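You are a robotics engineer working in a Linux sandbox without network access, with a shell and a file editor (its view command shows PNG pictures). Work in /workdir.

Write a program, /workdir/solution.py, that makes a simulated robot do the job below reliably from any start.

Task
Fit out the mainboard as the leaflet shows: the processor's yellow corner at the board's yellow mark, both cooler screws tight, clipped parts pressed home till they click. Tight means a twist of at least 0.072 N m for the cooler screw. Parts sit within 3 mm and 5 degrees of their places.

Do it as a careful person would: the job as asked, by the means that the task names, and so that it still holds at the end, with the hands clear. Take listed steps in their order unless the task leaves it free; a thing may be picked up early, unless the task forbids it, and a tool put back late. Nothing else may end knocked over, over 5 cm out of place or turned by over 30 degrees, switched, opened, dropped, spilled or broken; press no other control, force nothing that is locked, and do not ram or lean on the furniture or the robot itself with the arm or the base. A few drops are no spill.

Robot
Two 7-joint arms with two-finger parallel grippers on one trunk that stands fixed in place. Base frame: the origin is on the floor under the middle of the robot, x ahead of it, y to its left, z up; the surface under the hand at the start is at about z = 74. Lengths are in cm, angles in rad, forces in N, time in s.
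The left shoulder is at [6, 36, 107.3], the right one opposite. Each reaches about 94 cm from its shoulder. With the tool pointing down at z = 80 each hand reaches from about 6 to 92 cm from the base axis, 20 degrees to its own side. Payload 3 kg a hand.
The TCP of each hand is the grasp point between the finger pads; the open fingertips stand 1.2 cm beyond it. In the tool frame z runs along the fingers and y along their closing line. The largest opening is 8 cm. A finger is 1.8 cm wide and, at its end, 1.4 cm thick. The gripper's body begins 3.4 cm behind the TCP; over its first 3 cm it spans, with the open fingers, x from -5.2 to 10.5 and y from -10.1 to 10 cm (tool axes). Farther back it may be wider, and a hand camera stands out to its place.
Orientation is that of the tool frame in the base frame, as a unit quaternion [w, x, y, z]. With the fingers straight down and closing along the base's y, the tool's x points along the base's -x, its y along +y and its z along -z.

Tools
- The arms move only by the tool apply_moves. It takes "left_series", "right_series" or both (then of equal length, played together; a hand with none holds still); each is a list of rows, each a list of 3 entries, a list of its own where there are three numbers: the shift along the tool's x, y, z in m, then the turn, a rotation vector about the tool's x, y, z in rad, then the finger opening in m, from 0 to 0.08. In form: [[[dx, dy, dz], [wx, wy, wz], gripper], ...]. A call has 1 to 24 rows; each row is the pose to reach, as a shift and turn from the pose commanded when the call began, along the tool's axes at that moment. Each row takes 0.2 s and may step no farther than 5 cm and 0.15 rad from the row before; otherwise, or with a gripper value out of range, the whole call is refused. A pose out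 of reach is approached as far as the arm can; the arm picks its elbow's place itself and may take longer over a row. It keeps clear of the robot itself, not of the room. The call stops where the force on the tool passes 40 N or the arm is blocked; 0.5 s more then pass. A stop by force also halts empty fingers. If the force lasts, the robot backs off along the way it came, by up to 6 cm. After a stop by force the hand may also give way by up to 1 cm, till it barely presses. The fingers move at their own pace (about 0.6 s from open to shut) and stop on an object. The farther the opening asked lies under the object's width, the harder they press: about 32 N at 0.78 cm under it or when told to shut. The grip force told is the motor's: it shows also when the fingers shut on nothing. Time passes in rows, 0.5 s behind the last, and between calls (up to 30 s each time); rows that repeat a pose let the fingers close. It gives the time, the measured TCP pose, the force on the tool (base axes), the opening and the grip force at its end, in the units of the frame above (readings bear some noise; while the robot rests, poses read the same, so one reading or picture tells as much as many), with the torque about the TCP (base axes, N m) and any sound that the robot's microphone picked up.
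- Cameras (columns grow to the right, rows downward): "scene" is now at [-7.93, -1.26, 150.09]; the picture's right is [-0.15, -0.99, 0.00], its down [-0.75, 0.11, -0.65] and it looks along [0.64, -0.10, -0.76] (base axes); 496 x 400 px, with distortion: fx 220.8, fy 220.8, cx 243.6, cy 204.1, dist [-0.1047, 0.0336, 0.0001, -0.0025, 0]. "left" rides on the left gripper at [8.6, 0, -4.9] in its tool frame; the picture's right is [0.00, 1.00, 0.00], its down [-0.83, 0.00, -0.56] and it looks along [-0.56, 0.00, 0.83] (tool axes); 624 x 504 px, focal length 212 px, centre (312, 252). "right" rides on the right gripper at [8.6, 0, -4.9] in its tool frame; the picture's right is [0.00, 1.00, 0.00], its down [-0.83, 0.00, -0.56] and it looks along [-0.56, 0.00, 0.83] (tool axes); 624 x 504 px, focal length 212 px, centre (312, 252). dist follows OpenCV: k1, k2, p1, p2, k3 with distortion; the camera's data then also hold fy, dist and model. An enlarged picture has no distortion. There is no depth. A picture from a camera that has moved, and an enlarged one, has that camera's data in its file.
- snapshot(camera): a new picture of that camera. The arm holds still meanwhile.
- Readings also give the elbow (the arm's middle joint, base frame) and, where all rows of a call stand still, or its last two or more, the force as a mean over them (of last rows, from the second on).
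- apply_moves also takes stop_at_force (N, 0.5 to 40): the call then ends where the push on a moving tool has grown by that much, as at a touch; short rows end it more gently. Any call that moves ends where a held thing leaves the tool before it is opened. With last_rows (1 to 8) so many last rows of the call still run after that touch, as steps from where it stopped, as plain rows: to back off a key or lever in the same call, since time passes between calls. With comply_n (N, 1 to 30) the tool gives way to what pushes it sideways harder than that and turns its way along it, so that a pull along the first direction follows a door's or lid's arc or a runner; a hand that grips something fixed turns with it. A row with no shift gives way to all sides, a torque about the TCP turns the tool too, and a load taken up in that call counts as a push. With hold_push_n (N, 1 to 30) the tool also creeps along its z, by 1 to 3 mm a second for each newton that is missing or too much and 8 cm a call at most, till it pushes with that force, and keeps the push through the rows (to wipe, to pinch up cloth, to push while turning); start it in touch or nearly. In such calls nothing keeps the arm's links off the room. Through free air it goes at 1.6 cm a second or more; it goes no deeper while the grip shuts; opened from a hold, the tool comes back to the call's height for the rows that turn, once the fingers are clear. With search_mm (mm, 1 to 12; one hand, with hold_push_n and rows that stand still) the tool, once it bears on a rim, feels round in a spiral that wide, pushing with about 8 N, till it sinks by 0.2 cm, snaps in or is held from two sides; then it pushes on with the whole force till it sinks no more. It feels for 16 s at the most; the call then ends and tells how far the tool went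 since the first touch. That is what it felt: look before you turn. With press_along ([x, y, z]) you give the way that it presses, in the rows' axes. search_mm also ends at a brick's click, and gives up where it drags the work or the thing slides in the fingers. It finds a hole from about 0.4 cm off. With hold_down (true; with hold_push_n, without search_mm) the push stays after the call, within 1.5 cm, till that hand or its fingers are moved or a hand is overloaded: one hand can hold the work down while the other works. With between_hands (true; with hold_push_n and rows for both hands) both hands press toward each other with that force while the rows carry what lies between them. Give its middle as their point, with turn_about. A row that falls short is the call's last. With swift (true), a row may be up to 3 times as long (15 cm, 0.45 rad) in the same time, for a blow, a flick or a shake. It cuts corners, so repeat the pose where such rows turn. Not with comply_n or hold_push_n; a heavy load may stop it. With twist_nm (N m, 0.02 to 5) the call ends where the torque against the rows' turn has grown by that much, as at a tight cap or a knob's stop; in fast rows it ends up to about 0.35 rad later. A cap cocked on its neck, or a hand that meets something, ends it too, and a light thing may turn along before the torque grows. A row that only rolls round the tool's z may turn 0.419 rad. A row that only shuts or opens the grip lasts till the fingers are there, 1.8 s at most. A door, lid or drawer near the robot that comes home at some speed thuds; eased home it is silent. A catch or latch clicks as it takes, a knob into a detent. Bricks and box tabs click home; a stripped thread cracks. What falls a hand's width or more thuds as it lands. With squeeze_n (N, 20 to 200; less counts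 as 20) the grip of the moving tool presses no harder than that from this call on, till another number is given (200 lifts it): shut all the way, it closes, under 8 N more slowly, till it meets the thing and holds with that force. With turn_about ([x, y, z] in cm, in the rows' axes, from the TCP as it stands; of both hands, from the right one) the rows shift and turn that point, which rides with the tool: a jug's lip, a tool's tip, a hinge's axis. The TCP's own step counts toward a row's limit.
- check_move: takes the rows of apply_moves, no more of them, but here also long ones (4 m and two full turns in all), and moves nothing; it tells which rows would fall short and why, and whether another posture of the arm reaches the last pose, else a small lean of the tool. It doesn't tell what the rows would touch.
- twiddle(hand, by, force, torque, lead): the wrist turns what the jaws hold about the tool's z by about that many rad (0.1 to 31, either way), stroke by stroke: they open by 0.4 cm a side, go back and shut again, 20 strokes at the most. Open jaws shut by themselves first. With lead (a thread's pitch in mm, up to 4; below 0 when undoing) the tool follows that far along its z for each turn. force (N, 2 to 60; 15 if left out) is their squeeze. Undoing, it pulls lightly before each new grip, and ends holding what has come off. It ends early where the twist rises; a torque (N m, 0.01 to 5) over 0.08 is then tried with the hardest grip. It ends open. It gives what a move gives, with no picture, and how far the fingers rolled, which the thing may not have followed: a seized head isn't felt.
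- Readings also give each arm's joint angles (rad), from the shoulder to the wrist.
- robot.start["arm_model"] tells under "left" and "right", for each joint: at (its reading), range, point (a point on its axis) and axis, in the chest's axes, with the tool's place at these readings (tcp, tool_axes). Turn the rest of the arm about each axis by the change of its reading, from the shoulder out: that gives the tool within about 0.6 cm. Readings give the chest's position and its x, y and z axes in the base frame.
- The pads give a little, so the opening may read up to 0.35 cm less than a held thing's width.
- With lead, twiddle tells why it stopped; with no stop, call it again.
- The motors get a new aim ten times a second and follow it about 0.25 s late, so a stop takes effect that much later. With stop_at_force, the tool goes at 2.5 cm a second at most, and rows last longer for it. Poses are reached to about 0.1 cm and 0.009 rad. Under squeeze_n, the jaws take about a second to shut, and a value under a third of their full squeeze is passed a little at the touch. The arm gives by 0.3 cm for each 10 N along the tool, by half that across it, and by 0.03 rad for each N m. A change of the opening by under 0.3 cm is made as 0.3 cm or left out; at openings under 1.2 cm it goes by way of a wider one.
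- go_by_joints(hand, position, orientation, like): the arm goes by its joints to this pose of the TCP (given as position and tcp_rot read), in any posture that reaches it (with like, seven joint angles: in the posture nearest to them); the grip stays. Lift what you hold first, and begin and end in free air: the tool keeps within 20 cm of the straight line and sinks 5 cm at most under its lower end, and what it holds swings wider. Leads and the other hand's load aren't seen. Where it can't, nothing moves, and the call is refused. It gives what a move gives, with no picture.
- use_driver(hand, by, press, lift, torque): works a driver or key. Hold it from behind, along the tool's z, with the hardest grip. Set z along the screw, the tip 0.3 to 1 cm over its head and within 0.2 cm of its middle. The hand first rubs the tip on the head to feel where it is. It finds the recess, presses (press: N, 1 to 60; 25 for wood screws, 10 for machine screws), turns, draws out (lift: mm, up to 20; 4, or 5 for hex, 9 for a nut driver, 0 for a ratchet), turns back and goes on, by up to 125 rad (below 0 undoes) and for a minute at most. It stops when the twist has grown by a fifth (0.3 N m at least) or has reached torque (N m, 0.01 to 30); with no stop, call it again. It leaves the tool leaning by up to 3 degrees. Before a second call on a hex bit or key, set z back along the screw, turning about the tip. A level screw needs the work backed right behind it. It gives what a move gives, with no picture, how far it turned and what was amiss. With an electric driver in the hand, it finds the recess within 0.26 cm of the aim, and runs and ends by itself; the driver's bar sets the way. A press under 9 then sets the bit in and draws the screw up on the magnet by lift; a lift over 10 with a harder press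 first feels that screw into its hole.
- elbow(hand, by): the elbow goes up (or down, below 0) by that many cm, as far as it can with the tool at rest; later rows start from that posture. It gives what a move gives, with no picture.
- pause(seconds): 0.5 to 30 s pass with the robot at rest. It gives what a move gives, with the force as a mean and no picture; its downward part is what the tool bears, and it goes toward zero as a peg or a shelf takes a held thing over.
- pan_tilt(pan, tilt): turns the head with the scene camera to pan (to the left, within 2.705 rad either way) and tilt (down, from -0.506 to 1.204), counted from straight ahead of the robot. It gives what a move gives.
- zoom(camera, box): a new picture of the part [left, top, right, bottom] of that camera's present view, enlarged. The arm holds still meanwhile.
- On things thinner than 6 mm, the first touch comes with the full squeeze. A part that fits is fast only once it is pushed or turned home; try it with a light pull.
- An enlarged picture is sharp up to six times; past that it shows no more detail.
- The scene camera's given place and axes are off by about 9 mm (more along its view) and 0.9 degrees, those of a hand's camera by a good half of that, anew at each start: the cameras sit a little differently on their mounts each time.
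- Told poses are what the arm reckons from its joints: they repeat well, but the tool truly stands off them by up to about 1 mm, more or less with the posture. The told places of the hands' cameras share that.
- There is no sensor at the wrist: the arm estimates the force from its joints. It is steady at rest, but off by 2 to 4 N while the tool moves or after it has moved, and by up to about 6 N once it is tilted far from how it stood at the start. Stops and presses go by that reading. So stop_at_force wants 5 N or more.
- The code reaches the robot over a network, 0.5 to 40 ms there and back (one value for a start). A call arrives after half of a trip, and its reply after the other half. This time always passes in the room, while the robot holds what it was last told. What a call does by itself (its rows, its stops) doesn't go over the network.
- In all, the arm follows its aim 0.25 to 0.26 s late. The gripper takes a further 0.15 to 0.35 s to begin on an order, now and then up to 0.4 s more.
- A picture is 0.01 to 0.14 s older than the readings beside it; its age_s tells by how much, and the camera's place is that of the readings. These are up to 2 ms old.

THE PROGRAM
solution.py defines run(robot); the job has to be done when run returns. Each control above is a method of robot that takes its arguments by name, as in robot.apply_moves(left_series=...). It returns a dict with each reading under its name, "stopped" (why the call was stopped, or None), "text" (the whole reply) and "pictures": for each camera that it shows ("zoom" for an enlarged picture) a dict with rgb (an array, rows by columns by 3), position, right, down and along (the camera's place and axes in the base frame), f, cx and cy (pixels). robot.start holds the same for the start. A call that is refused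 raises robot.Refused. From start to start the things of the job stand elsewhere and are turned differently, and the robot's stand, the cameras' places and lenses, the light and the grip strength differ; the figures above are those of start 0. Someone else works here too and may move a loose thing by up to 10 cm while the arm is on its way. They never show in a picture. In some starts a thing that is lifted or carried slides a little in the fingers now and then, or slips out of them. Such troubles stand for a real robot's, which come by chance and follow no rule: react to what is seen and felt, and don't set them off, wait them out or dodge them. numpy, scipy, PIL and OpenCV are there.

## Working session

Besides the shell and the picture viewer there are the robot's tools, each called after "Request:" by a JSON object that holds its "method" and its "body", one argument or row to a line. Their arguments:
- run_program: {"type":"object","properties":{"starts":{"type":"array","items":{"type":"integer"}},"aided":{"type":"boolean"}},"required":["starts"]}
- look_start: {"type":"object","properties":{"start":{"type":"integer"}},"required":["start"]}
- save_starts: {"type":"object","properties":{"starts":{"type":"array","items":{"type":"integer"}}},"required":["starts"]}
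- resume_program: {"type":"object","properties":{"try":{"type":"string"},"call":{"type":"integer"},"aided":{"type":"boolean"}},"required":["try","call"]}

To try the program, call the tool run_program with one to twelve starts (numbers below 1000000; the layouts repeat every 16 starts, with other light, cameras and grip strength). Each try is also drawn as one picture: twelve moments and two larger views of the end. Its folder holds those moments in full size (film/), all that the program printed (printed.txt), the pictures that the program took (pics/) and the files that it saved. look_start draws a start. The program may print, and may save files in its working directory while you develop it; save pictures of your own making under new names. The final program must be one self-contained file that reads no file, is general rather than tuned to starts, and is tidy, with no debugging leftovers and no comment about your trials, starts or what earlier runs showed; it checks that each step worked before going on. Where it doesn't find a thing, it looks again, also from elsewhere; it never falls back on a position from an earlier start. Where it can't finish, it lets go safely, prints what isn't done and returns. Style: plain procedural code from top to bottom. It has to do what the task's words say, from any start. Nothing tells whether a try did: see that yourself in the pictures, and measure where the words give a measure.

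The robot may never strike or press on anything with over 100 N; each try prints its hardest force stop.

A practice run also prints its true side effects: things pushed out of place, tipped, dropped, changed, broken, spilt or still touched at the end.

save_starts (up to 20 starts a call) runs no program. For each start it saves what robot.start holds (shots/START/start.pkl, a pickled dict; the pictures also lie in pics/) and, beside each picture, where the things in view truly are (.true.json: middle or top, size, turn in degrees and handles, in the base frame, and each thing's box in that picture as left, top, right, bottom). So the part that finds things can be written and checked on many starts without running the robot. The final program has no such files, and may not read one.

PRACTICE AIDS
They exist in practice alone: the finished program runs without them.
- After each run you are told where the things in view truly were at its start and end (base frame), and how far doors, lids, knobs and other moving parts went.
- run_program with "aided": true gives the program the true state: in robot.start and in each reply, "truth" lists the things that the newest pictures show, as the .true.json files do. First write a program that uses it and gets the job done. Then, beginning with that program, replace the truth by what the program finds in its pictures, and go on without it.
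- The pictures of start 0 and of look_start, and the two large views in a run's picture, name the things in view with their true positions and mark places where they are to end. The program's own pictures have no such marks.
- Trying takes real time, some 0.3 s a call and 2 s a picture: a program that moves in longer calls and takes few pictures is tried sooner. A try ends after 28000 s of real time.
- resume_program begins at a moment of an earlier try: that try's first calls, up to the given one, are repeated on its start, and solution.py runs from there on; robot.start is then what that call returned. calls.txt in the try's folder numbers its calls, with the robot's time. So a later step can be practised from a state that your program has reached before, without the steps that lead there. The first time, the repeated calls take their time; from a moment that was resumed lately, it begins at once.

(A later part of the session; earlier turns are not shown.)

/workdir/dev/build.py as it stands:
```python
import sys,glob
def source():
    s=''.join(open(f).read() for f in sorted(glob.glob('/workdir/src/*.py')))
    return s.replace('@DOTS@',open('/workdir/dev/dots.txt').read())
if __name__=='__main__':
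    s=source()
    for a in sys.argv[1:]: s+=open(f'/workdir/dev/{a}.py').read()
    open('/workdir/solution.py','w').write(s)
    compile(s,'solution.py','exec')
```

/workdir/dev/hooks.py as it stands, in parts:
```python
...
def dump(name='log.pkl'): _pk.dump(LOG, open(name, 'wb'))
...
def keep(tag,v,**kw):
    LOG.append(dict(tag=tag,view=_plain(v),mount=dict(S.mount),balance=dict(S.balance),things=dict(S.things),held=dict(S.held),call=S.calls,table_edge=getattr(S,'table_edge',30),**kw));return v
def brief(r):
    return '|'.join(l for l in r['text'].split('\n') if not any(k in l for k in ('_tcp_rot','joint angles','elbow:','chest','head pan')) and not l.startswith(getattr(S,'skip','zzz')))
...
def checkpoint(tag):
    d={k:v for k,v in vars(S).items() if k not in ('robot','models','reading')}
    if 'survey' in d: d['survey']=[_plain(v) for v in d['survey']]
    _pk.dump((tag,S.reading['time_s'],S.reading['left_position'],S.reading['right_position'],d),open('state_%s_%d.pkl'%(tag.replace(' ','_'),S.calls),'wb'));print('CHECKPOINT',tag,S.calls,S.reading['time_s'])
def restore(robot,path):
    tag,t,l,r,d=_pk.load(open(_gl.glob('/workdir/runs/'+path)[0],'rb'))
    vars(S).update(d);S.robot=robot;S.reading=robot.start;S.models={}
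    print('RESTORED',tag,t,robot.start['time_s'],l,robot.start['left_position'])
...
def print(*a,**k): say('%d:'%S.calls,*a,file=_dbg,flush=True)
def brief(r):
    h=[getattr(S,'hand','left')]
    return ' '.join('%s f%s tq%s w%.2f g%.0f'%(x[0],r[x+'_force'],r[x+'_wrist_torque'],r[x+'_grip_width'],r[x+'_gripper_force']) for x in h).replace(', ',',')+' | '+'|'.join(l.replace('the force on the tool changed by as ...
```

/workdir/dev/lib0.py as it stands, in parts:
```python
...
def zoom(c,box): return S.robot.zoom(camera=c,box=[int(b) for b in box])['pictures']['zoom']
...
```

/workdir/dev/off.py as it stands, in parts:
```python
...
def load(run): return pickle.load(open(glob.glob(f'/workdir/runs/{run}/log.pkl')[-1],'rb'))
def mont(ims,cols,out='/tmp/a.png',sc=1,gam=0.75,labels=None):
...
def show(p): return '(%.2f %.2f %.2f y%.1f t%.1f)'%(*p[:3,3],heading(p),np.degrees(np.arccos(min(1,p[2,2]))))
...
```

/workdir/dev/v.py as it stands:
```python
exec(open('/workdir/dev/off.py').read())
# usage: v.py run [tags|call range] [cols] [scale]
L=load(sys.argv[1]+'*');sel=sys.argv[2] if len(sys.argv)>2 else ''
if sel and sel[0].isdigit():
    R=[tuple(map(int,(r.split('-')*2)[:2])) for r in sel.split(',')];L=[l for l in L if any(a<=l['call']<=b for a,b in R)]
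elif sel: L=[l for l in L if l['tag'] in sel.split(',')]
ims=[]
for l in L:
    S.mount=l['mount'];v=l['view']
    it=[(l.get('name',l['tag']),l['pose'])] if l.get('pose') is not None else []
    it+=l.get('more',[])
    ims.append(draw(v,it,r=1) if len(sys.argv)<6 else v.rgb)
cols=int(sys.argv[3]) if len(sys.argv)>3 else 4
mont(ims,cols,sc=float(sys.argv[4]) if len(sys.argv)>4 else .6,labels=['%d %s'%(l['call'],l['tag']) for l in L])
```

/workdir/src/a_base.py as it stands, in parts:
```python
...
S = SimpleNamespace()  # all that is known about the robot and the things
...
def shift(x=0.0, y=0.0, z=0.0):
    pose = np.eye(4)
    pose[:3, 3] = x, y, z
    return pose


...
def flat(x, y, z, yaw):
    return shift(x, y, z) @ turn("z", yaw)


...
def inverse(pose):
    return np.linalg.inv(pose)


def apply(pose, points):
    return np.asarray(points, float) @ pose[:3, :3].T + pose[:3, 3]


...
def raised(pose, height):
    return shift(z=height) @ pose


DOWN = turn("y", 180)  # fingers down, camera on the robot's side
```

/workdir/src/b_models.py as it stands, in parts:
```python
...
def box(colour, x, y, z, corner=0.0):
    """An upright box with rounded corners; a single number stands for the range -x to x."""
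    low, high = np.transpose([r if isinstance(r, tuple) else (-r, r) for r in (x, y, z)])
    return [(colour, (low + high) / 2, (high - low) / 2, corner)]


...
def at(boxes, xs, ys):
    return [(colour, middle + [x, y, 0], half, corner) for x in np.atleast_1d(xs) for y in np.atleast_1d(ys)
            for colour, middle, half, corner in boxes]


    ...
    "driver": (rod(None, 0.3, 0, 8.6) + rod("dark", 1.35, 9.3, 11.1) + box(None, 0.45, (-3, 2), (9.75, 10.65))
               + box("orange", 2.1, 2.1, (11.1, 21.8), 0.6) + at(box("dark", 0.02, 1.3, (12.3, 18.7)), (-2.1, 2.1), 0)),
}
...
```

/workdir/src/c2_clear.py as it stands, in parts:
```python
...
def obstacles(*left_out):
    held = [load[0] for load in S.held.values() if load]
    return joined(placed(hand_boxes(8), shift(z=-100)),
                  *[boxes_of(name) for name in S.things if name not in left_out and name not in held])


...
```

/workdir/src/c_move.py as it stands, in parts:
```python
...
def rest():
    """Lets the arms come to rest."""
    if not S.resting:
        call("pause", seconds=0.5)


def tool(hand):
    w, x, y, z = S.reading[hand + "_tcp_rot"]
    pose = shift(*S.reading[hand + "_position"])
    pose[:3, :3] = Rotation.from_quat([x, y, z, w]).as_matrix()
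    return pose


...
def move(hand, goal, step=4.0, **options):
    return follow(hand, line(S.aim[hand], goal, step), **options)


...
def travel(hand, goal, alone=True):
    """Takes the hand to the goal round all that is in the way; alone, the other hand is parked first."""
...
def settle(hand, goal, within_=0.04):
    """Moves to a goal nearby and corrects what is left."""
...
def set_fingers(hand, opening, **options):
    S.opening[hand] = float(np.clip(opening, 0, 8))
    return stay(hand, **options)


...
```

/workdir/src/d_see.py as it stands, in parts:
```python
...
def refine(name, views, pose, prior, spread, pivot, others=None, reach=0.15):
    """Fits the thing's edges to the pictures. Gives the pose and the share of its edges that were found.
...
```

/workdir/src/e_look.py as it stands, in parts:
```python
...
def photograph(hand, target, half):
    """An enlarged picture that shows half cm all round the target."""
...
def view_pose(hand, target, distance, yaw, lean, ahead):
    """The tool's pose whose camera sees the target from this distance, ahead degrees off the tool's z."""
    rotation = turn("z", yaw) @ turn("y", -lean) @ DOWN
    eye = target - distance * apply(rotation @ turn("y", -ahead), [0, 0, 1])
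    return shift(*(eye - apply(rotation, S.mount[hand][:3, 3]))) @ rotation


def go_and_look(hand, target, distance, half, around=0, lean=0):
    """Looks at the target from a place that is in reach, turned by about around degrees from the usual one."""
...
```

```bash
cd /workdir && cat runs/020_start5/debug.txt | cut -c1-260; ls runs/020_start5; python3 dev/v.py 020 "" 6 .45
```

```text
224: RESTORED tall sink 313.4 312.4 [47.99, 51.93, 105.95] [47.99, 51.93, 105.95]
226: unwind right [ 1.04 -0.35 -0.59  2.4  -0.22  1.03  0.53] [ 0.42 -0.28  0.    2.41 -0.    1.01  0.36] [ 0.42 -0.28  0.    2.41 -0.    1.01  0.37] [-0.01 -0.02 0.03 | -0.1 -0.0 0.2]
231: inspect drive sink (72.76 33.67 74.00 y75.2 t0.0) (72.68 33.72 74.02 y76.1 t0.0) 0.98
231: plan drive sink 1.799371030310924 left [0.00 0.00 1.84 | 0.0 -0.0 180.0] 2.2 0
236: hover drive sink [-0.01 0.06 0.01 | -0.0 -0.0 -0.1] 1.0
245: down [-0.01 -0.04 -0.02 | -0.3 -0.1 -0.1] None
250: shut l f[0.1,1.2,-1.1] tq[-0.1,-0.02,0.31] w2.07 g37 | 
251: lift l f[0.6,1.5,-1.1] tq[-0.12,-0.06,-0.02] w2.07 g37 | 
253: in hand drive sink [0.02 -0.04 -0.00 | -0.0 0.1 -0.1] 1.0
257: in hand drive sink [0.00 -0.01 -0.00 | 0.0 0.0 0.1] 1.0
258: dots ('[0.02 0.01 -0.01 | 0.1 -0.0 -0.1]', 44)
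258: off [-0.05 0.04 1.60 | -0.0 0.1 -0.0]
266: now [-0.04 0.02 1.01 | -0.0 0.1 -0.0]
267: lower [0.03 -0.02 0.15 | -0.0 0.1 -0.0] l f[0.7,0.3,-1.3] tq[-0.02,-0.03,0.04] w2.07 g37 | stopped in row 9 (left hand): FORCE
268: push 6 [0.05 -0.03 0.14 | -0.0 0.0 -0.0] l f[-1.5,2.8,4.7] tq[0.02,-0.03,0.02] w2.07 g37 | 
269: push 12 [0.05 -0.03 0.13 | -0.0 0.0 -0.1] l f[-3.5,5.3,11.1] tq[0.05,0.03,-0.02] w2.07 g37 | 
270: push 18 [0.10 -0.05 0.04 | -0.1 -0.1 -0.0] l f[-2.7,7.3,16.7] tq[0.01,0.14,0.05] w2.07 g38 | 
271: push 24 [0.06 -0.00 -0.14 | -0.1 -0.2 -0.0] l f[-6.9,10.6,24.9] tq[0.09,0.11,-0.02] w2.07 g37 | heard: snap
272: open [0.08 -0.01 -0.09 | -0.1 -0.2 -0.1] l f[0.6,1.8,2.7] tq[-0.02,0.02,0.0] w2.38 g0 | 
275: after [0.01 0.00 0.02 | 0.0 -0.0 -0.0] 0.9871060171919771
275: CHECKPOINT drive sink 275 375.1
276: unwind left [ 0.36  0.8   0.49  1.71 -0.51  0.76 -1.98] [ 0.8   0.72  0.    1.73  0.    0.69 -2.28] [ 0.74  0.73  0.07  1.73 -0.06  0.69 -2.24] [-0.02 0.05 0.01 | -0.0 -0.2 0.1]
280: inspect chipset sink (56.54 39.51 74.00 y85.3 t0.0) (56.54 39.62 74.02 y84.3 t0.0) 0.98
280: plan chipset sink 1.9989225392253718 left [-0.16 0.00 2.02 | 18.8 -0.0 179.0] 3.6 1
282: unwind left [ 0.61  0.49 -0.66  2.21  0.52  0.61 -0.36] [-0.07  0.38  0.    2.23 -0.    0.54 -0.  ] [ 0.47  0.44 -0.52  2.22  0.4   0.58 -0.28] [-0.01 0.04 -0.02 | -0.1 0.2 0.0]
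286: hover chipset sink [0.00 0.03 0.03 | -0.0 -0.0 0.0] 1.0
295: down [0.09 0.01 0.05 | -0.0 -0.1 -0.2] None
304: shut l f[1.5,0.9,0.2] tq[0.12,0.09,-0.04] w3.47 g37 | 
305: lift l f[0.7,0.8,-1.1] tq[-0.12,0.05,-0.1] w3.47 g37 | 
307: in hand chipset sink [0.04 0.01 -0.01 | -0.0 0.1 -0.1] 1.0
311: in hand chipset sink [0.00 -0.00 -0.00 | 0.0 -0.0 -0.0] 1.0
312: dots ('[0.05 -0.02 0.05 | -0.0 -0.2 -0.1]', 33)
312: off [0.14 -0.01 1.52 | -0.1 0.0 -0.0]
318: now [-0.01 0.03 1.08 | -0.1 0.0 -0.0]
319: lower [-0.03 0.03 0.14 | -0.1 -0.1 -0.0] l f[0.3,0.0,-0.5] tq[0.06,0.07,0.1] w3.47 g37 | stopped in row 9 (left hand): FORCE
320: push 6 [-0.04 0.03 0.13 | 0.1 0.0 -0.1] l f[-0.2,-0.1,3.6] tq[0.06,0.16,0.12] w3.47 g37 | 
321: push 12 [-0.04 0.05 0.12 | 0.1 0.0 -0.1] l f[-5.3,3.4,11.3] tq[0.12,0.23,0.15] w3.47 g37 | 
322: push 18 [-0.02 0.01 -0.01 | 0.0 0.0 -0.2] l f[-10.3,7.7,14.5] tq[0.19,0.1,0.11] w3.47 g37 | heard: snap
323: open [-0.02 0.01 -0.02 | -0.1 0.0 -0.0] l f[0.3,-0.5,-0.9] tq[0.11,0.07,0.1] w3.98 g0 | 
326: after [0.01 -0.00 0.02 | 0.0 -0.1 0.0] 0.9750733137829912
326: CHECKPOINT chipset sink 326 434.2
327: unwind left [ 1.09  1.1  -0.51  1.19  0.39  0.81  0.68] [ 0.75  1.02  0.    1.19 -0.22  0.79  0.97] [ 0.84  1.02 -0.13  1.2  -0.07  0.78  0.9 ] [-0.08 0.01 -0.07 | -0.0 -0.1 -0.0]
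330: inspect cooler (73.83 11.23 74.00 y-106.8 t0.0) (73.78 11.17 74.01 y-107.1 t0.0) 0.93
330: plan cooler 0.6896750223849082 left [0.00 0.00 2.50 | 0.0 -0.0 0.0] 5.8 1
335: hover cooler [0.03 -0.03 0.01 | 0.0 -0.0 0.0] 0.93
340: down [0.01 -0.04 0.07 | 0.0 0.2 -0.0] None
347: shut l f[0.4,0.2,1.1] tq[0.03,0.04,0.1] w5.77 g37 | 
348: lift l f[0.4,1.9,-4.6] tq[0.07,-0.07,0.01] w5.77 g37 | 
350: in hand cooler [-0.01 -0.00 0.00 | -0.0 0.2 -0.0] 0.92
353: in hand cooler [-0.00 -0.00 0.00 | -0.0 -0.0 -0.1] 0.94
354: dots ('[0.00 0.03 -0.04 | 0.1 -0.0 -0.1]', 26)
354: off [-0.00 0.06 1.94 | 0.1 -0.2 -0.0]
362: now [-0.01 0.04 1.30 | 0.1 -0.2 -0.0]
363: lower [-0.01 0.03 0.02 | 0.1 -0.2 -0.0] l f[0.8,0.1,-2.3] tq[0.05,-0.05,0.18] w5.77 g37 | stopped in row 11 (left hand): FORCE
364: push 6 [-0.03 0.04 0.00 | 0.0 -0.1 0.1] l f[-1.9,2.9,6.8] tq[0.25,-0.07,0.23] w5.77 g37 | 
365: push 12 [-0.03 0.04 0.00 | 0.0 -0.1 0.1] l f[-2.9,2.3,10.6] tq[-0.06,0.05,0.17] w5.77 g37 | 
366: push 18 [-0.03 0.04 -0.02 | 0.1 0.0 0.1] l f[-4.7,5.4,15.9] tq[-0.2,-0.16,0.33] w5.77 g37 | 
367: push 24 [-0.03 0.05 -0.02 | 0.2 0.0 0.1] l f[-4.2,2.6,18.2] tq[0.2,0.48,-0.05] w5.77 g38 | 
368: push 30 [-0.03 0.05 -0.02 | 0.2 0.0 -0.0] l f[-5.9,3.4,24.6] tq[0.51,0.3,-0.09] w5.77 g37 | 
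369: open [-0.02 0.03 0.00 | 0.1 -0.2 -0.0] l f[2.3,-0.7,-0.3] tq[0.03,0.33,0.02] w6.16 g0 | 
372: after [-0.01 0.02 -0.01 | -0.1 -0.1 -0.0] 0.9234808702175544
372: CHECKPOINT cooler 372 487.4
calls.txt
debug.txt
film
film.png
log.pkl
pics
printed.txt
solution.py
state_chipset_sink_326.pkl
state_cooler_372.pkl
state_drive_sink_275.pkl
```

View /tmp/a.png

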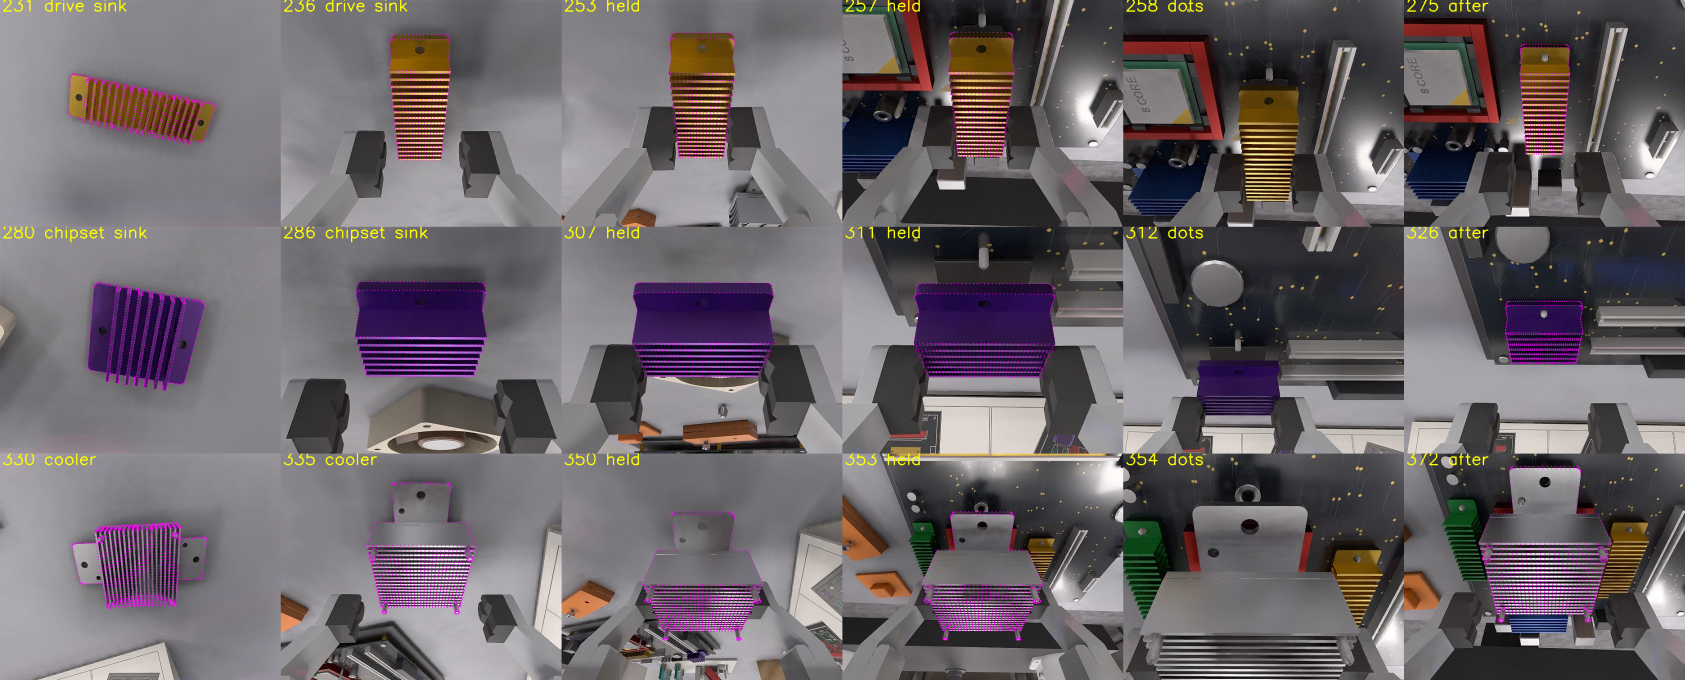

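```bash
cd /workdir
python3 - <<'E'
exec(open('/workdir/dev/off.py').read())
for r in ('003_start0','004_start0','005_start0','007_start0','008_start0','009_start5','009_start10'):
    try:
        L=load(r);print(r,[(i,l['tag']) for i,l in enumerate(L)][:80])
    except Exception as e: print(r,e)
E
ls pics runs/003_start0/pics runs/004_start0/pics | head -80
```

```text
003_start0 list index out of range
004_start0 list index out of range
005_start0 list index out of range
007_start0 [(0, 'board'), (1, 'boardz'), (2, 'boardz'), (3, 'boardz'), (4, 'boardz'), (5, 'board'), (6, 'boardz'), (7, 'boardz'), (8, 'boardz'), (9, 'boardz'), (10, 'board'), (11, 'boardz'), (12, 'boardz'), (13, 'boardz'), (14, 'boardz'), (15, 'board'), (16, 'boardz'), (17, 'boardz'), (18, 'boardz'), (19, 'boardz'), (20, 'cpu'), (21, 'frame'), (22, 'cooler'), (23, 'tall'), (24, 'low'), (25, 'chip'), (26, 'drive'), (27, 'fan'), (28, 'screw'), (29, 'block'), (30, 'cpu'), (31, 'frame'), (32, 'cooler'), (33, 'tall'), (34, 'low'), (35, 'chip'), (36, 'drive'), (37, 'fan'), (38, 'screw'), (39, 'block'), (40, 'cpu'), (41, 'frame'), (42, 'cooler'), (43, 'tall'), (44, 'low'), (45, 'chip'), (46, 'drive'), (47, 'fan'), (48, 'screw'), (49, 'block'), (50, 'board'), (51, 'board'), (52, 'board'), (53, 'mem'), (54, 'net'), (55, 'video'), (56, 'holder'), (57, 'mem'), (58, 'net'), (59, 'video'), (60, 'holder'), (61, 'mem'), (62, 'net'), (63, 'video'), (64, 'holder')]
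008_start0 [(0, 'board'), (1, 'board'), (2, 'board'), (3, 'board'), (4, 'board'), (5, 'board'), (6, 'board'), (7, 'board'), (8, 'board'), (9, 'board'), (10, 'board'), (11, 'board'), (12, 'board'), (13, 'board'), (14, 'board'), (15, 'board'), (16, 'board'), (17, 'board'), (18, 'fing'), (19, 'fing'), (20, 'fing'), (21, 'fing'), (22, 'gr'), (23, 'gr'), (24, 'gr'), (25, 'gr'), (26, 'gr'), (27, 'gr')]
009_start5 [(0, 'video'), (1, 'video'), (2, 'video'), (3, 'video'), (4, 'gr'), (5, 'gr'), (6, 'gr'), (7, 'gr'), (8, 'gr'), (9, 'gr')]
009_start10 [(0, 'video'), (1, 'video'), (2, 'video'), (3, 'video')]
pics:

runs/003_start0/pics:
000_left.json
000_left.png
000_right.json
000_right.png
000_scene.json
000_scene.png
001_zoom.json
001_zoom.png
002_zoom.json
002_zoom.png
003_zoom.json
003_zoom.png
004_zoom.json
004_zoom.png
005_zoom.json
005_zoom.png
006_zoom.json
006_zoom.png

runs/004_start0/pics:
000_left.json
000_left.png
000_right.json
000_right.png
000_scene.json
000_scene.png
003_right.json
003_right.png
006_zoom.json
006_zoom.png
007_zoom.json
007_zoom.png
008_zoom.json
008_zoom.png
009_zoom.json
009_zoom.png
010_zoom.json
010_zoom.png
```

```bash
cd /workdir && python3 - <<'E'
exec(open('/workdir/dev/off.py').read())
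fs=sorted(glob.glob('runs/003_start0/pics/*zoom.png'))+sorted(glob.glob('runs/004_start0/pics/*zoom.png'))
mont([cv2.imread(f)[...,::-1] for f in fs],4,sc=.7,labels=[f[5:8]+f[-12:-9] for f in fs])
E
```

```text
(no output)
```

View /tmp/a.png

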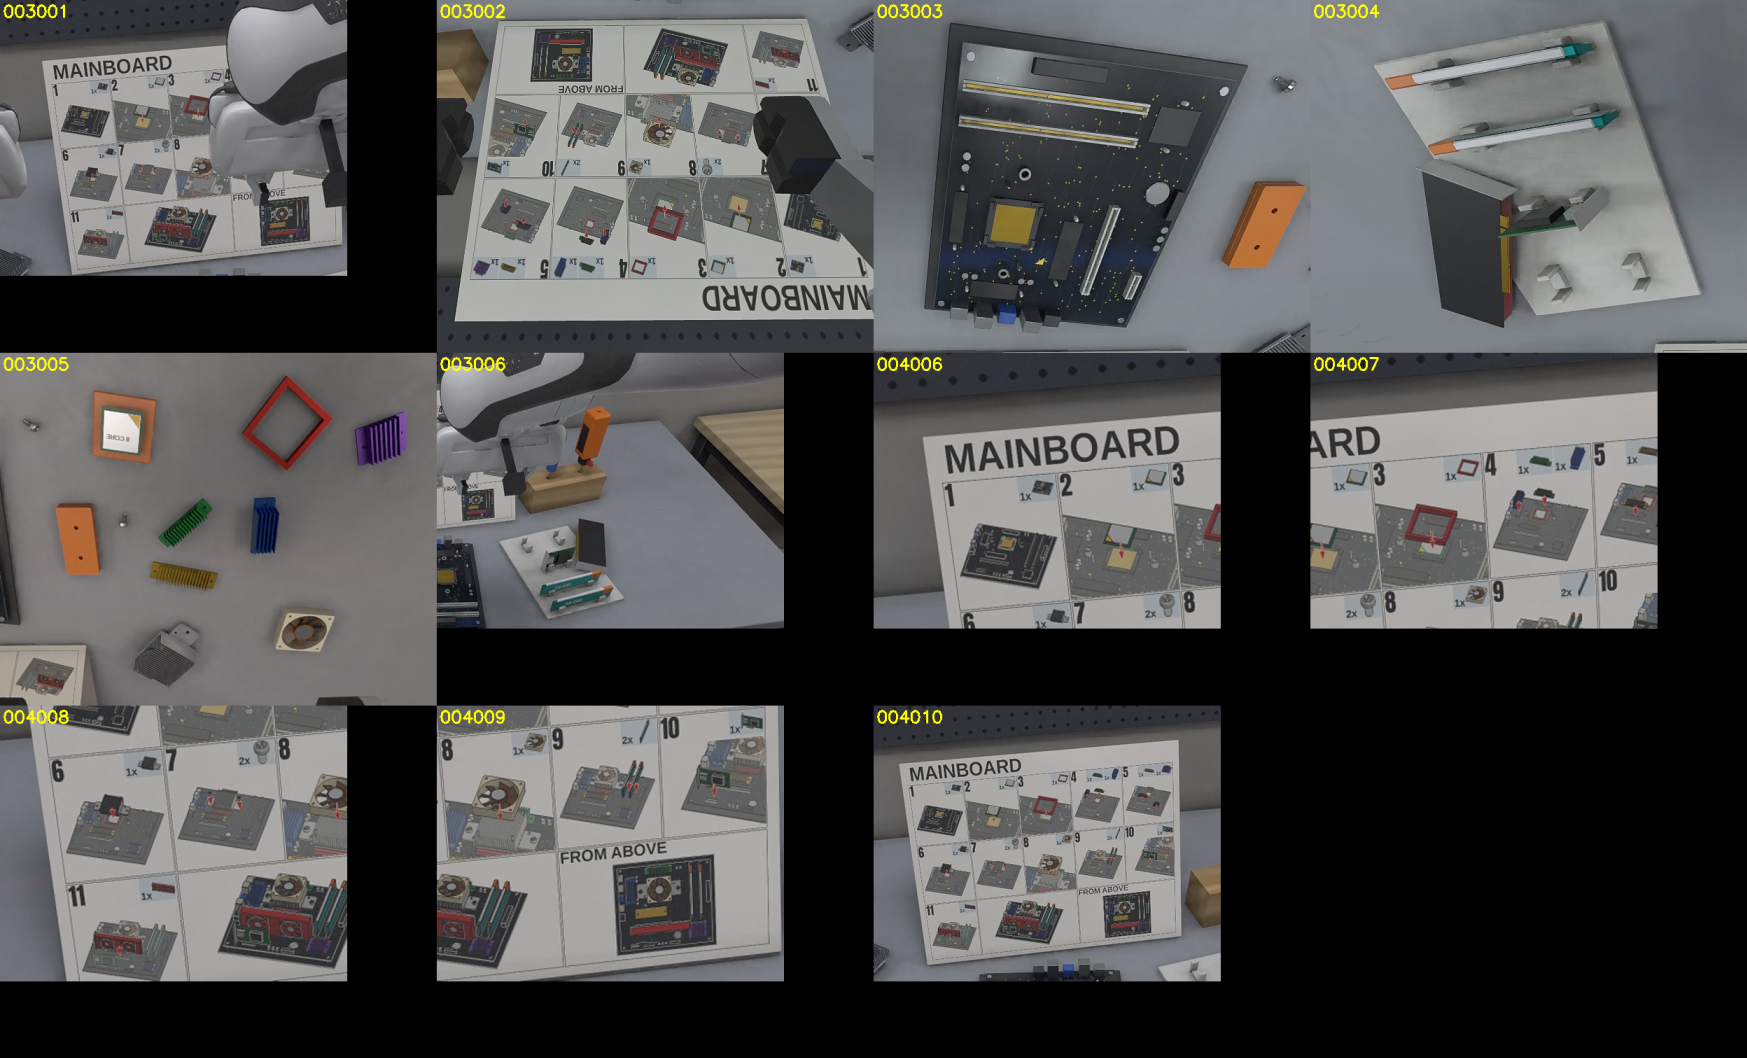

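```bash
cd /workdir && cat > dev/e7.py <<'E'
def run(robot):
    try:
        restore(robot,'020_start5/state_cooler*');S.hand='right'
        for around,lean,z,half in ((0,20,88,13),(-50,20,88,13),(50,20,88,13),(0,35,83,5),(60,35,83,5)):
            t=S.things['driver'][:3,3]*[1,1,0]+[0,0,z]
            try:
                v=go_and_look('right',t,26,half,around,lean);keep('driver',v,pose=S.things['driver'],more=[('stand',S.things['stand'])])
            except Trouble as e: print(e)
        checkpoint('looked')
    finally: dump()
E
python3 dev/build.py hooks e7
```

```text
(no output)
```

Request:
{"method": "resume_program", "body": {
  "try": "020_start5",
  "call": 372
}}

```text
start 5: the program ran to its end; ended at 526 s after 23 calls; force stops 0; side effects: none; picture: runs/021_start5/film.png
truly, at the start (base frame, cm): bare mainboard middle [55.7, -10.1, 76.1], turned 4.0 degrees; processor middle [44.9, 7.0, 75.7], turned -81.0 degrees; socket frame middle [45.0, 21.2, 74.4], turned -138.0 degrees; processor cooler middle [73.7, 11.1, 75.8], turned -107.0 degrees; tall regulator heat sink middle [54.3, 20.3, 75.1], turned -86.0 degrees; low regulator heat sink middle [76.9, -4.8, 74.7], turned 18.0 degrees; chipset heat sink middle [56.4, 39.6, 74.6], turned -96.0 degrees; drive heat sink middle [72.6, 33.7, 74.5], turned 76.0 degrees; cooler screw middle [53.9, 6.5, 75.5], turned -71.0 degrees; cooler screw middle [56.3, 16.2, 74.4], turned 82.0 degrees; cooler fan middle [56.7, 30.2, 74.7], turned -37.0 degrees; memory stick middle [47.8, -34.6, 76.3], turned 165.0 degrees; memory stick middle [52.1, -35.7, 76.3], turned 165.0 degrees; video card middle [61.1, -42.9, 77.0], turned 76.0 degrees; network card middle [57.7, -37.7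, 77.6], turned -105.0 degrees; cross screwdriver middle [80.4, -42.6, 84.1], turned -85.0 degrees
truly, at the end (base frame, cm): bare mainboard middle [55.7, -10.1, 76.1], turned 4.0 degrees; processor middle [54.0, -6.2, 76.1], turned 4.0 degrees; socket frame middle [54.0, -6.2, 76.0], turned -176.0 degrees; processor cooler middle [54.1, -6.2, 78.1], turned -176.0 degrees; tall regulator heat sink middle [46.8, -6.3, 76.9], turned -176.0 degrees; low regulator heat sink middle [53.7, -1.4, 76.5], turned 4.0 degrees; chipset heat sink middle [64.1, -16.3, 76.4], turned 4.0 degrees; drive heat sink middle [52.2, -11.7, 76.3], turned 4.0 degrees; cooler screw middle [53.9, 6.5, 75.5], turned -71.0 degrees; cooler screw middle [56.3, 16.2, 74.4], turned 82.0 degrees; cooler fan middle [56.7, 30.2, 74.7], turned -37.0 degrees; memory stick middle [47.8, -34.6, 76.3], turned 165.0 degrees; memory stick middle [52.1, -35.7, 76.3], turned 165.0 degrees; video card middle [61.1, -42.9, 77.0], turned 76.0 degrees; network card middle [57.7, -37.7, 77.6], turned -105.0 degrees; electric cross screwdriver middle [81.1, -51.0, 89.9], turned -85.0 degrees
```

```bash
cd /workdir && cat runs/021_start5/debug.txt | cut -c1-260; python3 dev/v.py 021 "" 3 1
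```

```text
372: RESTORED cooler 487.4 487.6 [54.1, -6.14, 81.44] [54.12, -6.11, 81.37]
373: unwind left [ 0.23  0.72  0.52  1.84 -0.52  0.72 -2.04] [ 0.72  0.64  0.    1.86  0.    0.64 -2.36] [ 0.65  0.64  0.07  1.86 -0.07  0.64 -2.32] [0.08 -0.04 0.07 | -0.2 0.0 -0.1]
377: unwind right [ 0.09 -0.31 -0.43  2.4  -0.15  1.03 -0.24] [-0.36 -0.28  0.    2.4  -0.01  1.02 -0.36] [-0.31 -0.28 -0.05  2.41 -0.02  1.02 -0.35] [0.03 0.00 -0.02 | 0.1 0.1 -0.1]
392: unwind right [-0.72  0.4   0.45  1.88  0.34  0.55 -1.  ] [-0.31  0.37  0.    1.86  0.61  0.62 -1.16] [-0.72  0.4   0.45  1.88  0.34  0.55 -1.  ] [-0.01 -0.01 0.01 | 0.2 -0.2 0.1]
395: CHECKPOINT looked 395 525.7
```

View /tmp/a.png

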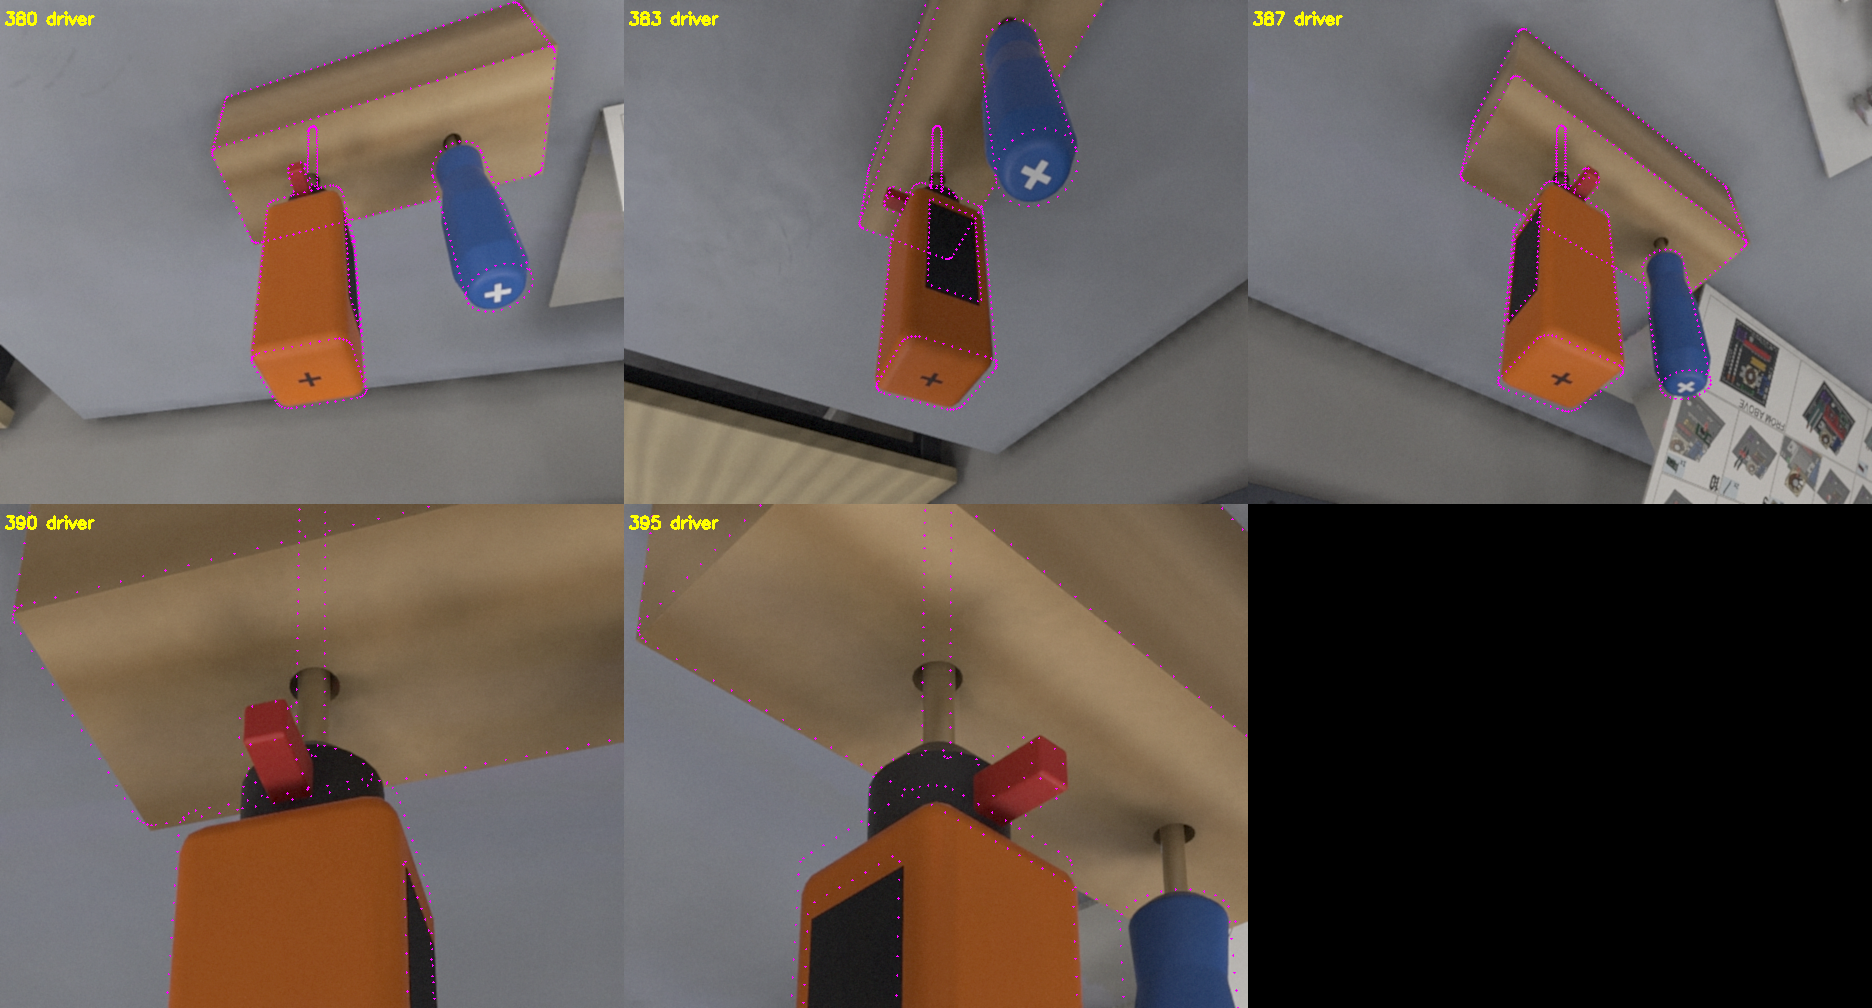

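```bash
cd /workdir && cat dev/meas.py dev/md.py; python3 - <<'E'
import json,glob
for f in sorted(glob.glob('/workdir/shots/5/pics/*true.json')):
    T=json.load(open(f));T=T['things'] if isinstance(T,dict) else T
    for t in T:
        if 'driver' in t['name'] or 'stand' in t['name'] or 'screw' in t['name']: print(f[-22:],t)
E
```

```text
exec(open('/workdir/dev/ana.py').read())
np.set_printoptions(precision=3,suppress=True,linewidth=170)
def bx(cx,cy,lx,ly,z0,z1,trim=0): return [cx-lx/2,cy-ly/2,z0,cx+lx/2,cy+ly/2,z1,trim]
def samples(model,counts=None,step=0.15):
    B,Cc=model;P=[];T=[];N1=[];N2=[];cn=[];I=np.eye(3);k=0
    for b in B:
        lo=np.array(b[:3]);hi=np.array(b[3:6]);tr=b[6] if len(b)>6 else 0
        for a in range(3):
            if tr and a==2: continue
            i,j=(a+1)%3,(a+2)%3;L=hi[a]-lo[a]-2*tr
            n=counts[k] if counts else int(L/step);k+=1;cn.append(n)
            if n==0: continue
            for si in (-1,1):
                for sj in (-1,1):
                    p=np.zeros((n,3));p[:,a]=lo[a]+tr+L*(np.arange(n)+.5)/n;p[:,i]=hi[i] if si>0 else lo[i];p[:,j]=hi[j] if sj>0 else lo[j]
                    P.append(p);T.append(np.tile(I[a],(n,1)));N1.append(np.tile(si*I[i],(n,1)));N2.append(np.tile(sj*I[j],(n,1)))
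    for x,y,z,r in Cc:
        t=np.arange(24)*np.pi/12;d=np.c_[np.cos(t),np.sin(t),0*t]
        P.append([x,y,z]+r*d);T.append(np.cross([0,0,1],d));N1.append(np.tile(I[2],(24,1)));N2.append(np.tile(I[2],(24,1)))
    return [np.vstack(a) for a in (P,T,N1,N2)],cn
def inside(P,B):
    B=np.array([b[:6] for b in B]);return ((P[:,None]>B[:,:3])&(P[:,None]<B[:,3:])).all(-1).any(1)
def hidden(P,e,B):
    B=np.array([b[:6] for b in B]);d=(e-P)[:,None];d=np.where(abs(d)<1e-9,1e-9,d)
    a=(B[:,:3]-P[:,None])/d;b=(B[:,3:]-P[:,None])/d
    t0=np.minimum(a,b).max(-1);t1=np.maximum(a,b).min(-1);return ((t0<t1)&(t1>0)&(t0<1)).any(1)
def edge(im,uv,n,r):
    s=np.arange(-r-1,r+1.01,.5,dtype=np.float32);t=n[:,::-1]*[1,-1];pr=0
    for o in (-1.5,0,1.5):
        q=(uv[:,None]+o*t[:,None]+s[None,:,None]*n[:,None]-.5).astype(np.float32);pr=pr+cv2.remap(im,q[...,0],q[...,1],cv2.INTER_LINEAR,borderMode=cv2.BORDER_REPLICATE)
    g=np.linalg.norm(pr[:,2:]-pr[:,:-2],axis=-1)/3;s=s[1:-1]
    pk=(g[:,1:-1]>=g[:,:-2])&(g[:,1:-1]>g[:,2:]);sc=np.sqrt(g[:,1:-1])*pk*np.exp(-.5*(s[1:-1]/(.6*r))**2)
    k=sc.argmax(1)+1;i=np.arange(len(k));a,b,c=g[i,k-1],g[i,k],g[i,k+1]
    return s[k]+.25*(a-c)/np.minimum(a-2*b+c,-1e-6),b*pk[i,k-1]
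def place(p):
    return Rz(p['yaw'])@Ry(p.get('ry',0))@Rx(p.get('rx',0)),np.array([p['X'],p['Y'],p['Z']])
def fit(fn,p,free,cams,rs=(12,8,5,4,3,2.5),step=0.15,viewsd=0.03,show=None,gmin=2.5):
    p=dict(dict(rx=0,ry=0),**p);_,cn=samples(fn(p),step=step);ims=[cv2.GaussianBlur(c['rgb'].astype(np.float32),(0,0),.8) for c in cams]
    x=np.r_[[p[k] for k in free],np.zeros(3*len(cams))];nf=len(free)
    def world(x):
        q=dict(p);q.update(zip(free,x));m=fn(q);Sm,_=samples(m,cn);R,t=place(q);return Sm,R,t,m,q
    for r in rs:
        (P,T,N1,N2),R,t,m,q=world(x);O=[];e=.01
        conv=~(inside(P+e*(N1-N2+.01*N1),m[0])|inside(P+e*(N2-N1+.01*N2),m[0])|inside(P+e*(N1+N2),m[0]))|((N1==N2).all(1))
        for k,c in enumerate(cams):
            o=x[nf+3*k:nf+3*k+3];eye=R.T@(c['position']-t-o)
            ok=conv&~hidden(P+e*(N1+N2),eye,m[0]);W=P@R.T+t+o;uv=proj(c,W)
            tt=proj(c,W+.01*T@R.T)-uv;tt/=np.linalg.norm(tt,axis=1,keepdims=True);n=tt[:,::-1]*[1,-1]
            ok&=(uv>4).all(1)&(uv<[620,500]).all(1)&(W[:,2]>73.97);i=np.nonzero(ok)[0]
            if len(i)==0: O.append((i,uv[i],n[i],np.zeros(0)));continue
            d,g=edge(ims[k],uv[i],n[i],r);gd=g>gmin;i=i[gd];O.append((i,uv[i]+d[gd,None]*n[i],n[i],np.minimum(g[gd]/10,1)))
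        x0=x.copy()
        def res(x):
            (P,_,_,_),R,t,_,_=world(x);W=P@R.T+t
            return np.concatenate([((proj(c,W[i]+x[nf+3*k:nf+3*k+3])-u)*n).sum(1)*w for k,(c,(i,u,n,w)) in enumerate(zip(cams,O))])
        r0=res(x);J=np.array([(res(x+1e-3*d)-r0)/1e-3 for d in np.eye(len(x))]).T;dx=np.zeros(len(x))
        pw=np.r_[np.full(nf,20.),np.full(3*len(cams),25/viewsd**2)];tg=np.r_[np.zeros(nf),-x[nf:]]
        for it in range(10):
            w=1/(1+((r0+J@dx)/(r/5))**2);dx=np.linalg.solve(J.T@(J*w[:,None])+np.diag(pw),-J.T@(w*r0)+pw*tg)
        x=x+dx
    (P,_,_,_),R,t,m,q=world(x);print({k:round(float(q[k]),3) for k in free},'med',np.median(abs(res(x))).round(2),'off',abs(x[nf:]).max().round(3))
    if show is not None:
        for k,c in enumerate(cams):
            im=cv2.resize(c['rgb'],None,fx=1,fy=1)
            for u in proj(c,P[O[k][0]]@R.T+t+x[nf+3*k:nf+3*k+3]): cv2.circle(im,(int(u[0]),int(u[1])),1,(255,0,255),-1)
            show.append(im)
    return q
b0=pickle.load(open('/workdir/dev/ba0.pkl','rb'));L7=load('007_start0')
def cal(l): return corr(l['cam'],b0['x'][:6] if l['hand']=='left' else b0['x'][7:13])
def views(tag): return [cal(l) for l in L7 if l['tag']==tag]
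def orthoP(c,t,R,ax,ay,off,x0,x1,y0,y1,ppc):
    xs=np.arange(x0,x1,1/ppc)+.5/ppc;ys=np.arange(y1,y0,-1/ppc)-.5/ppc
    X,Y=np.meshgrid(xs,ys);P=np.zeros(X.shape+(3,));P[...,ax]=X;P[...,ay]=Y;P[...,3-ax-ay]=off
    uv=proj(c,P@R.T+t).astype(np.float32)-.5
    im=cv2.remap(c['rgb'],uv[...,0],uv[...,1],cv2.INTER_CUBIC)
    return grid((255*(im/255)**.7).astype(np.uint8),x0,x1,y0,y1,ppc)
exec(open('/workdir/dev/meas.py').read())
mt=pickle.load(open('m12.pkl','rb'));L=load('012_start5')
def cv(l):
    m=mt[l['hand']];return corr(l['cam'],np.r_[m[:3,3],Rot.from_matrix(m[:3,:3]).as_rotvec()])
V=[cv(l) for l in L if l['tag'] in('driver','leaf')]
def tri(*obs):
    A=0;b=0
    for k,u,v in obs:
        d=ray(V[k],[(u-561.6*(k%3))/.9,(v-453.6*(k//3))/.9]);d/=np.linalg.norm(d);M=np.eye(3)-np.outer(d,d);A=A+M;b=b+M@V[k]['position']
    return np.linalg.solve(A,b)
a=tri((6,439,1004),(7,920,1034));b=tri((6,411,1213),(7,845,1208));c=tri((7,603,1128),(5,1252,879));print(a,b,c,np.linalg.norm(b-a),np.linalg.norm(c-b),np.degrees(np.arctan2(b[0]-a[0],b[2]-a[2])))
sh=[]
q=fit(lambda p:([[0,-p['w']/2,0,p['t'],p['w']/2,p['h']]],[]),dict(X=83,Y=(b[1]+c[1])/2,Z=74.3,yaw=0,ry=np.degrees(np.arctan2(b[0]-a[0],b[2]-a[2])),w=np.linalg.norm(c-b),h=np.linalg.norm(b-a),t=.3),['X','Y','Z','yaw','ry','w','h'],V[4:],step=.6,rs=(10,8,5,4,3),show=sh)
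q=fit(lambda p:([bx(0,0,p['a'],p['b'],0,p['h'],.5)],[]),dict(X=80.75,Y=-46.8,Z=74,yaw=-85,a=19,b=7,h=6.5),['X','Y','yaw','a','b','h'],[V[i] for i in(0,2,3,4,5)],step=.4,rs=(16,12,10,8,5,4,3),show=sh)
print('cross top',tri((2,1416,208),(3,297,614),(4,857,638),(5,1419,648)),'blue',tri((2,1526,69),(3,483,568),(4,957,666)))
print('hole',tri((0,294,8),(2,1417,19),(5,1415,480)),'bar end',tri((0,291,43),(1,860,24),(2,1379,34),(4,886,483)))
R=Rz(-85);t=np.array([81.1,-51,74])
ims=[orthoP(V[0],t,R,0,2,-1.6,-5,5,5,24,40),orthoP(V[1],t,R,0,2,-1.6,-5,5,5,24,40),orthoP(V[0],t,R,0,2,0,-5,5,5,24,40),orthoP(V[5],t,R,1,2,2.0,-5,5,5,24,40)]
mont(ims,4,gam=1)
ics/000_left.true.json {'name': 'cooler screw', 'centre': [53.9, 6.5, 75.5], 'size': [0.9, 0.9, 1.4], 'yaw': -71.0, 'tilt': 0, 'foot_top_z': [74.8, 76.2], 'box': [189, 85, 197, 93]}
ics/000_left.true.json {'name': 'cooler screw', 'centre': [56.3, 16.2, 74.4], 'size': [0.9, 0.9, 1.4], 'yaw': 82.0, 'tilt': 75, 'foot_top_z': [73.7, 75.0], 'box': [264, 106, 274, 114]}
ics/000_left.true.json {'name': 'cross screwdriver', 'centre': [80.4, -42.6, 84.1], 'size': [3.2, 2.8, 19.0], 'yaw': -85.0, 'tilt': 1, 'foot_top_z': [74.6, 93.6]}
cs/000_right.true.json {'name': 'cooler screw', 'centre': [53.9, 6.5, 75.5], 'size': [0.9, 0.9, 1.4], 'yaw': -71.0, 'tilt': 0, 'foot_top_z': [74.8, 76.2], 'box': [548, 124, 559, 131]}
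cs/000_right.true.json {'name': 'cooler screw', 'centre': [56.3, 16.2, 74.4], 'size': [0.9, 0.9, 1.4], 'yaw': 82.0, 'tilt': 75, 'foot_top_z': [73.7, 75.0], 'box': [591, 142, 602, 149]}
cs/000_right.true.json {'name': 'cross screwdriver', 'centre': [80.4, -42.6, 84.1], 'size': [3.2, 2.8, 19.0], 'yaw': -85.0, 'tilt': 1, 'foot_top_z': [74.6, 93.6], 'box': [209, 285, 237, 320]}
cs/000_scene.true.json {'name': 'cooler screw', 'centre': [53.9, 6.5, 75.5], 'size': [0.9, 0.9, 1.4], 'yaw': -71.0, 'tilt': 0, 'foot_top_z': [74.8, 76.2]}
cs/000_scene.true.json {'name': 'cooler screw', 'centre': [56.3, 16.2, 74.4], 'size': [0.9, 0.9, 1.4], 'yaw': 82.0, 'tilt': 75, 'foot_top_z': [73.7, 75.0]}
cs/000_scene.true.json {'name': 'cross screwdriver', 'centre': [80.4, -42.6, 84.1], 'size': [3.2, 2.8, 19.0], 'yaw': -85.0, 'tilt': 1, 'foot_top_z': [74.6, 93.6], 'box': [316, 141, 327, 163]}
```

```bash
cd /workdir && python3 - <<'E'
import re
s=open('src/b_models.py').read()
s=s.replace('''box("orange", 2.1, 2.1, (11.1, 21.8), 0.6) + at(box("dark", 0.02, 1.3, (12.3, 18.7)), (-2.1, 2.1), 0))''','''box("orange", 2.1, 2.1, (11.5, 21.8), 0.6) + at(box("dark", 0.02, 1.3, (12.7, 18.7)), (-2.1, 2.1), 0))''')
open('src/b_models.py','w').write(s)
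E
cat > dev/e7.py <<'E'
def run(robot):
    try:
        restore(robot,'021_start5/state_looked*');S.hand=h='right'
        V=[l['view'] for l in _pk.load(open('/workdir/runs/021_start5/log.pkl','rb'))]
        p=S.things['driver'];p,m=refine('driver',V,p,p,np.array([.3,.3,.05,.03,.03,.05]),p,obstacles('driver'),.3);print('driver',show(S.things['driver']),show(p),m)
        S.things['driver']=p
        g=flat(0,0,19.2,90)@DOWN
        set_fingers(h,6);travel(h,raised(p@g,5));keep('hover',photograph(h,apply(p,[0,0,15]),8),pose=p,name='driver')
        r=move(h,p@g,1,stop_at_force=8);settle(h,p@g);r=set_fingers(h,0);print('shut',brief(r))
        S.held[h]='driver',inverse(tool(h))@p
        r=move(h,raised(tool(h),8),1);print('lift',brief(r))
        keep('tip',photograph(h,apply(tool(h)@S.held[h][1],[0,0,0]),3),pose=tool(h)@S.held[h][1],name='driver')
        keep('all',photograph(h,apply(tool(h)@S.held[h][1],[0,0,9]),8),pose=tool(h)@S.held[h][1],name='driver')
        screw=S.things['block']@shift(-1.8,0,.8);print('screw',show(screw))
        goal=shift(*screw[:3,3])@flat(0,0,6,30)@shift(z=19.2)@DOWN
        travel(h,goal);rest();print(brief(S.reading))
        d=tool(h)@S.held[h][1]
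        keep('tip',photograph(h,d[:3,3],3),pose=d,name='driver')
        for yaw,lean in ((-60,60),(-110,60)):
            try:
                travel('left',view_pose('left',d[:3,3]+[0,0,-1],20,yaw,lean,10),alone=False)
                keep('side',photograph('left',d[:3,3]+[0,0,-2],4.5),pose=d,name='driver',more=[('screw',screw),('block',S.things['block'])])
                keep('side',photograph('left',d[:3,3]+[0,0,7],9),pose=d,name='driver')
            except Trouble as e: print(e)
        checkpoint('held')
    finally: dump()
E
python3 dev/build.py hooks e7
```

```text
(no output)
```

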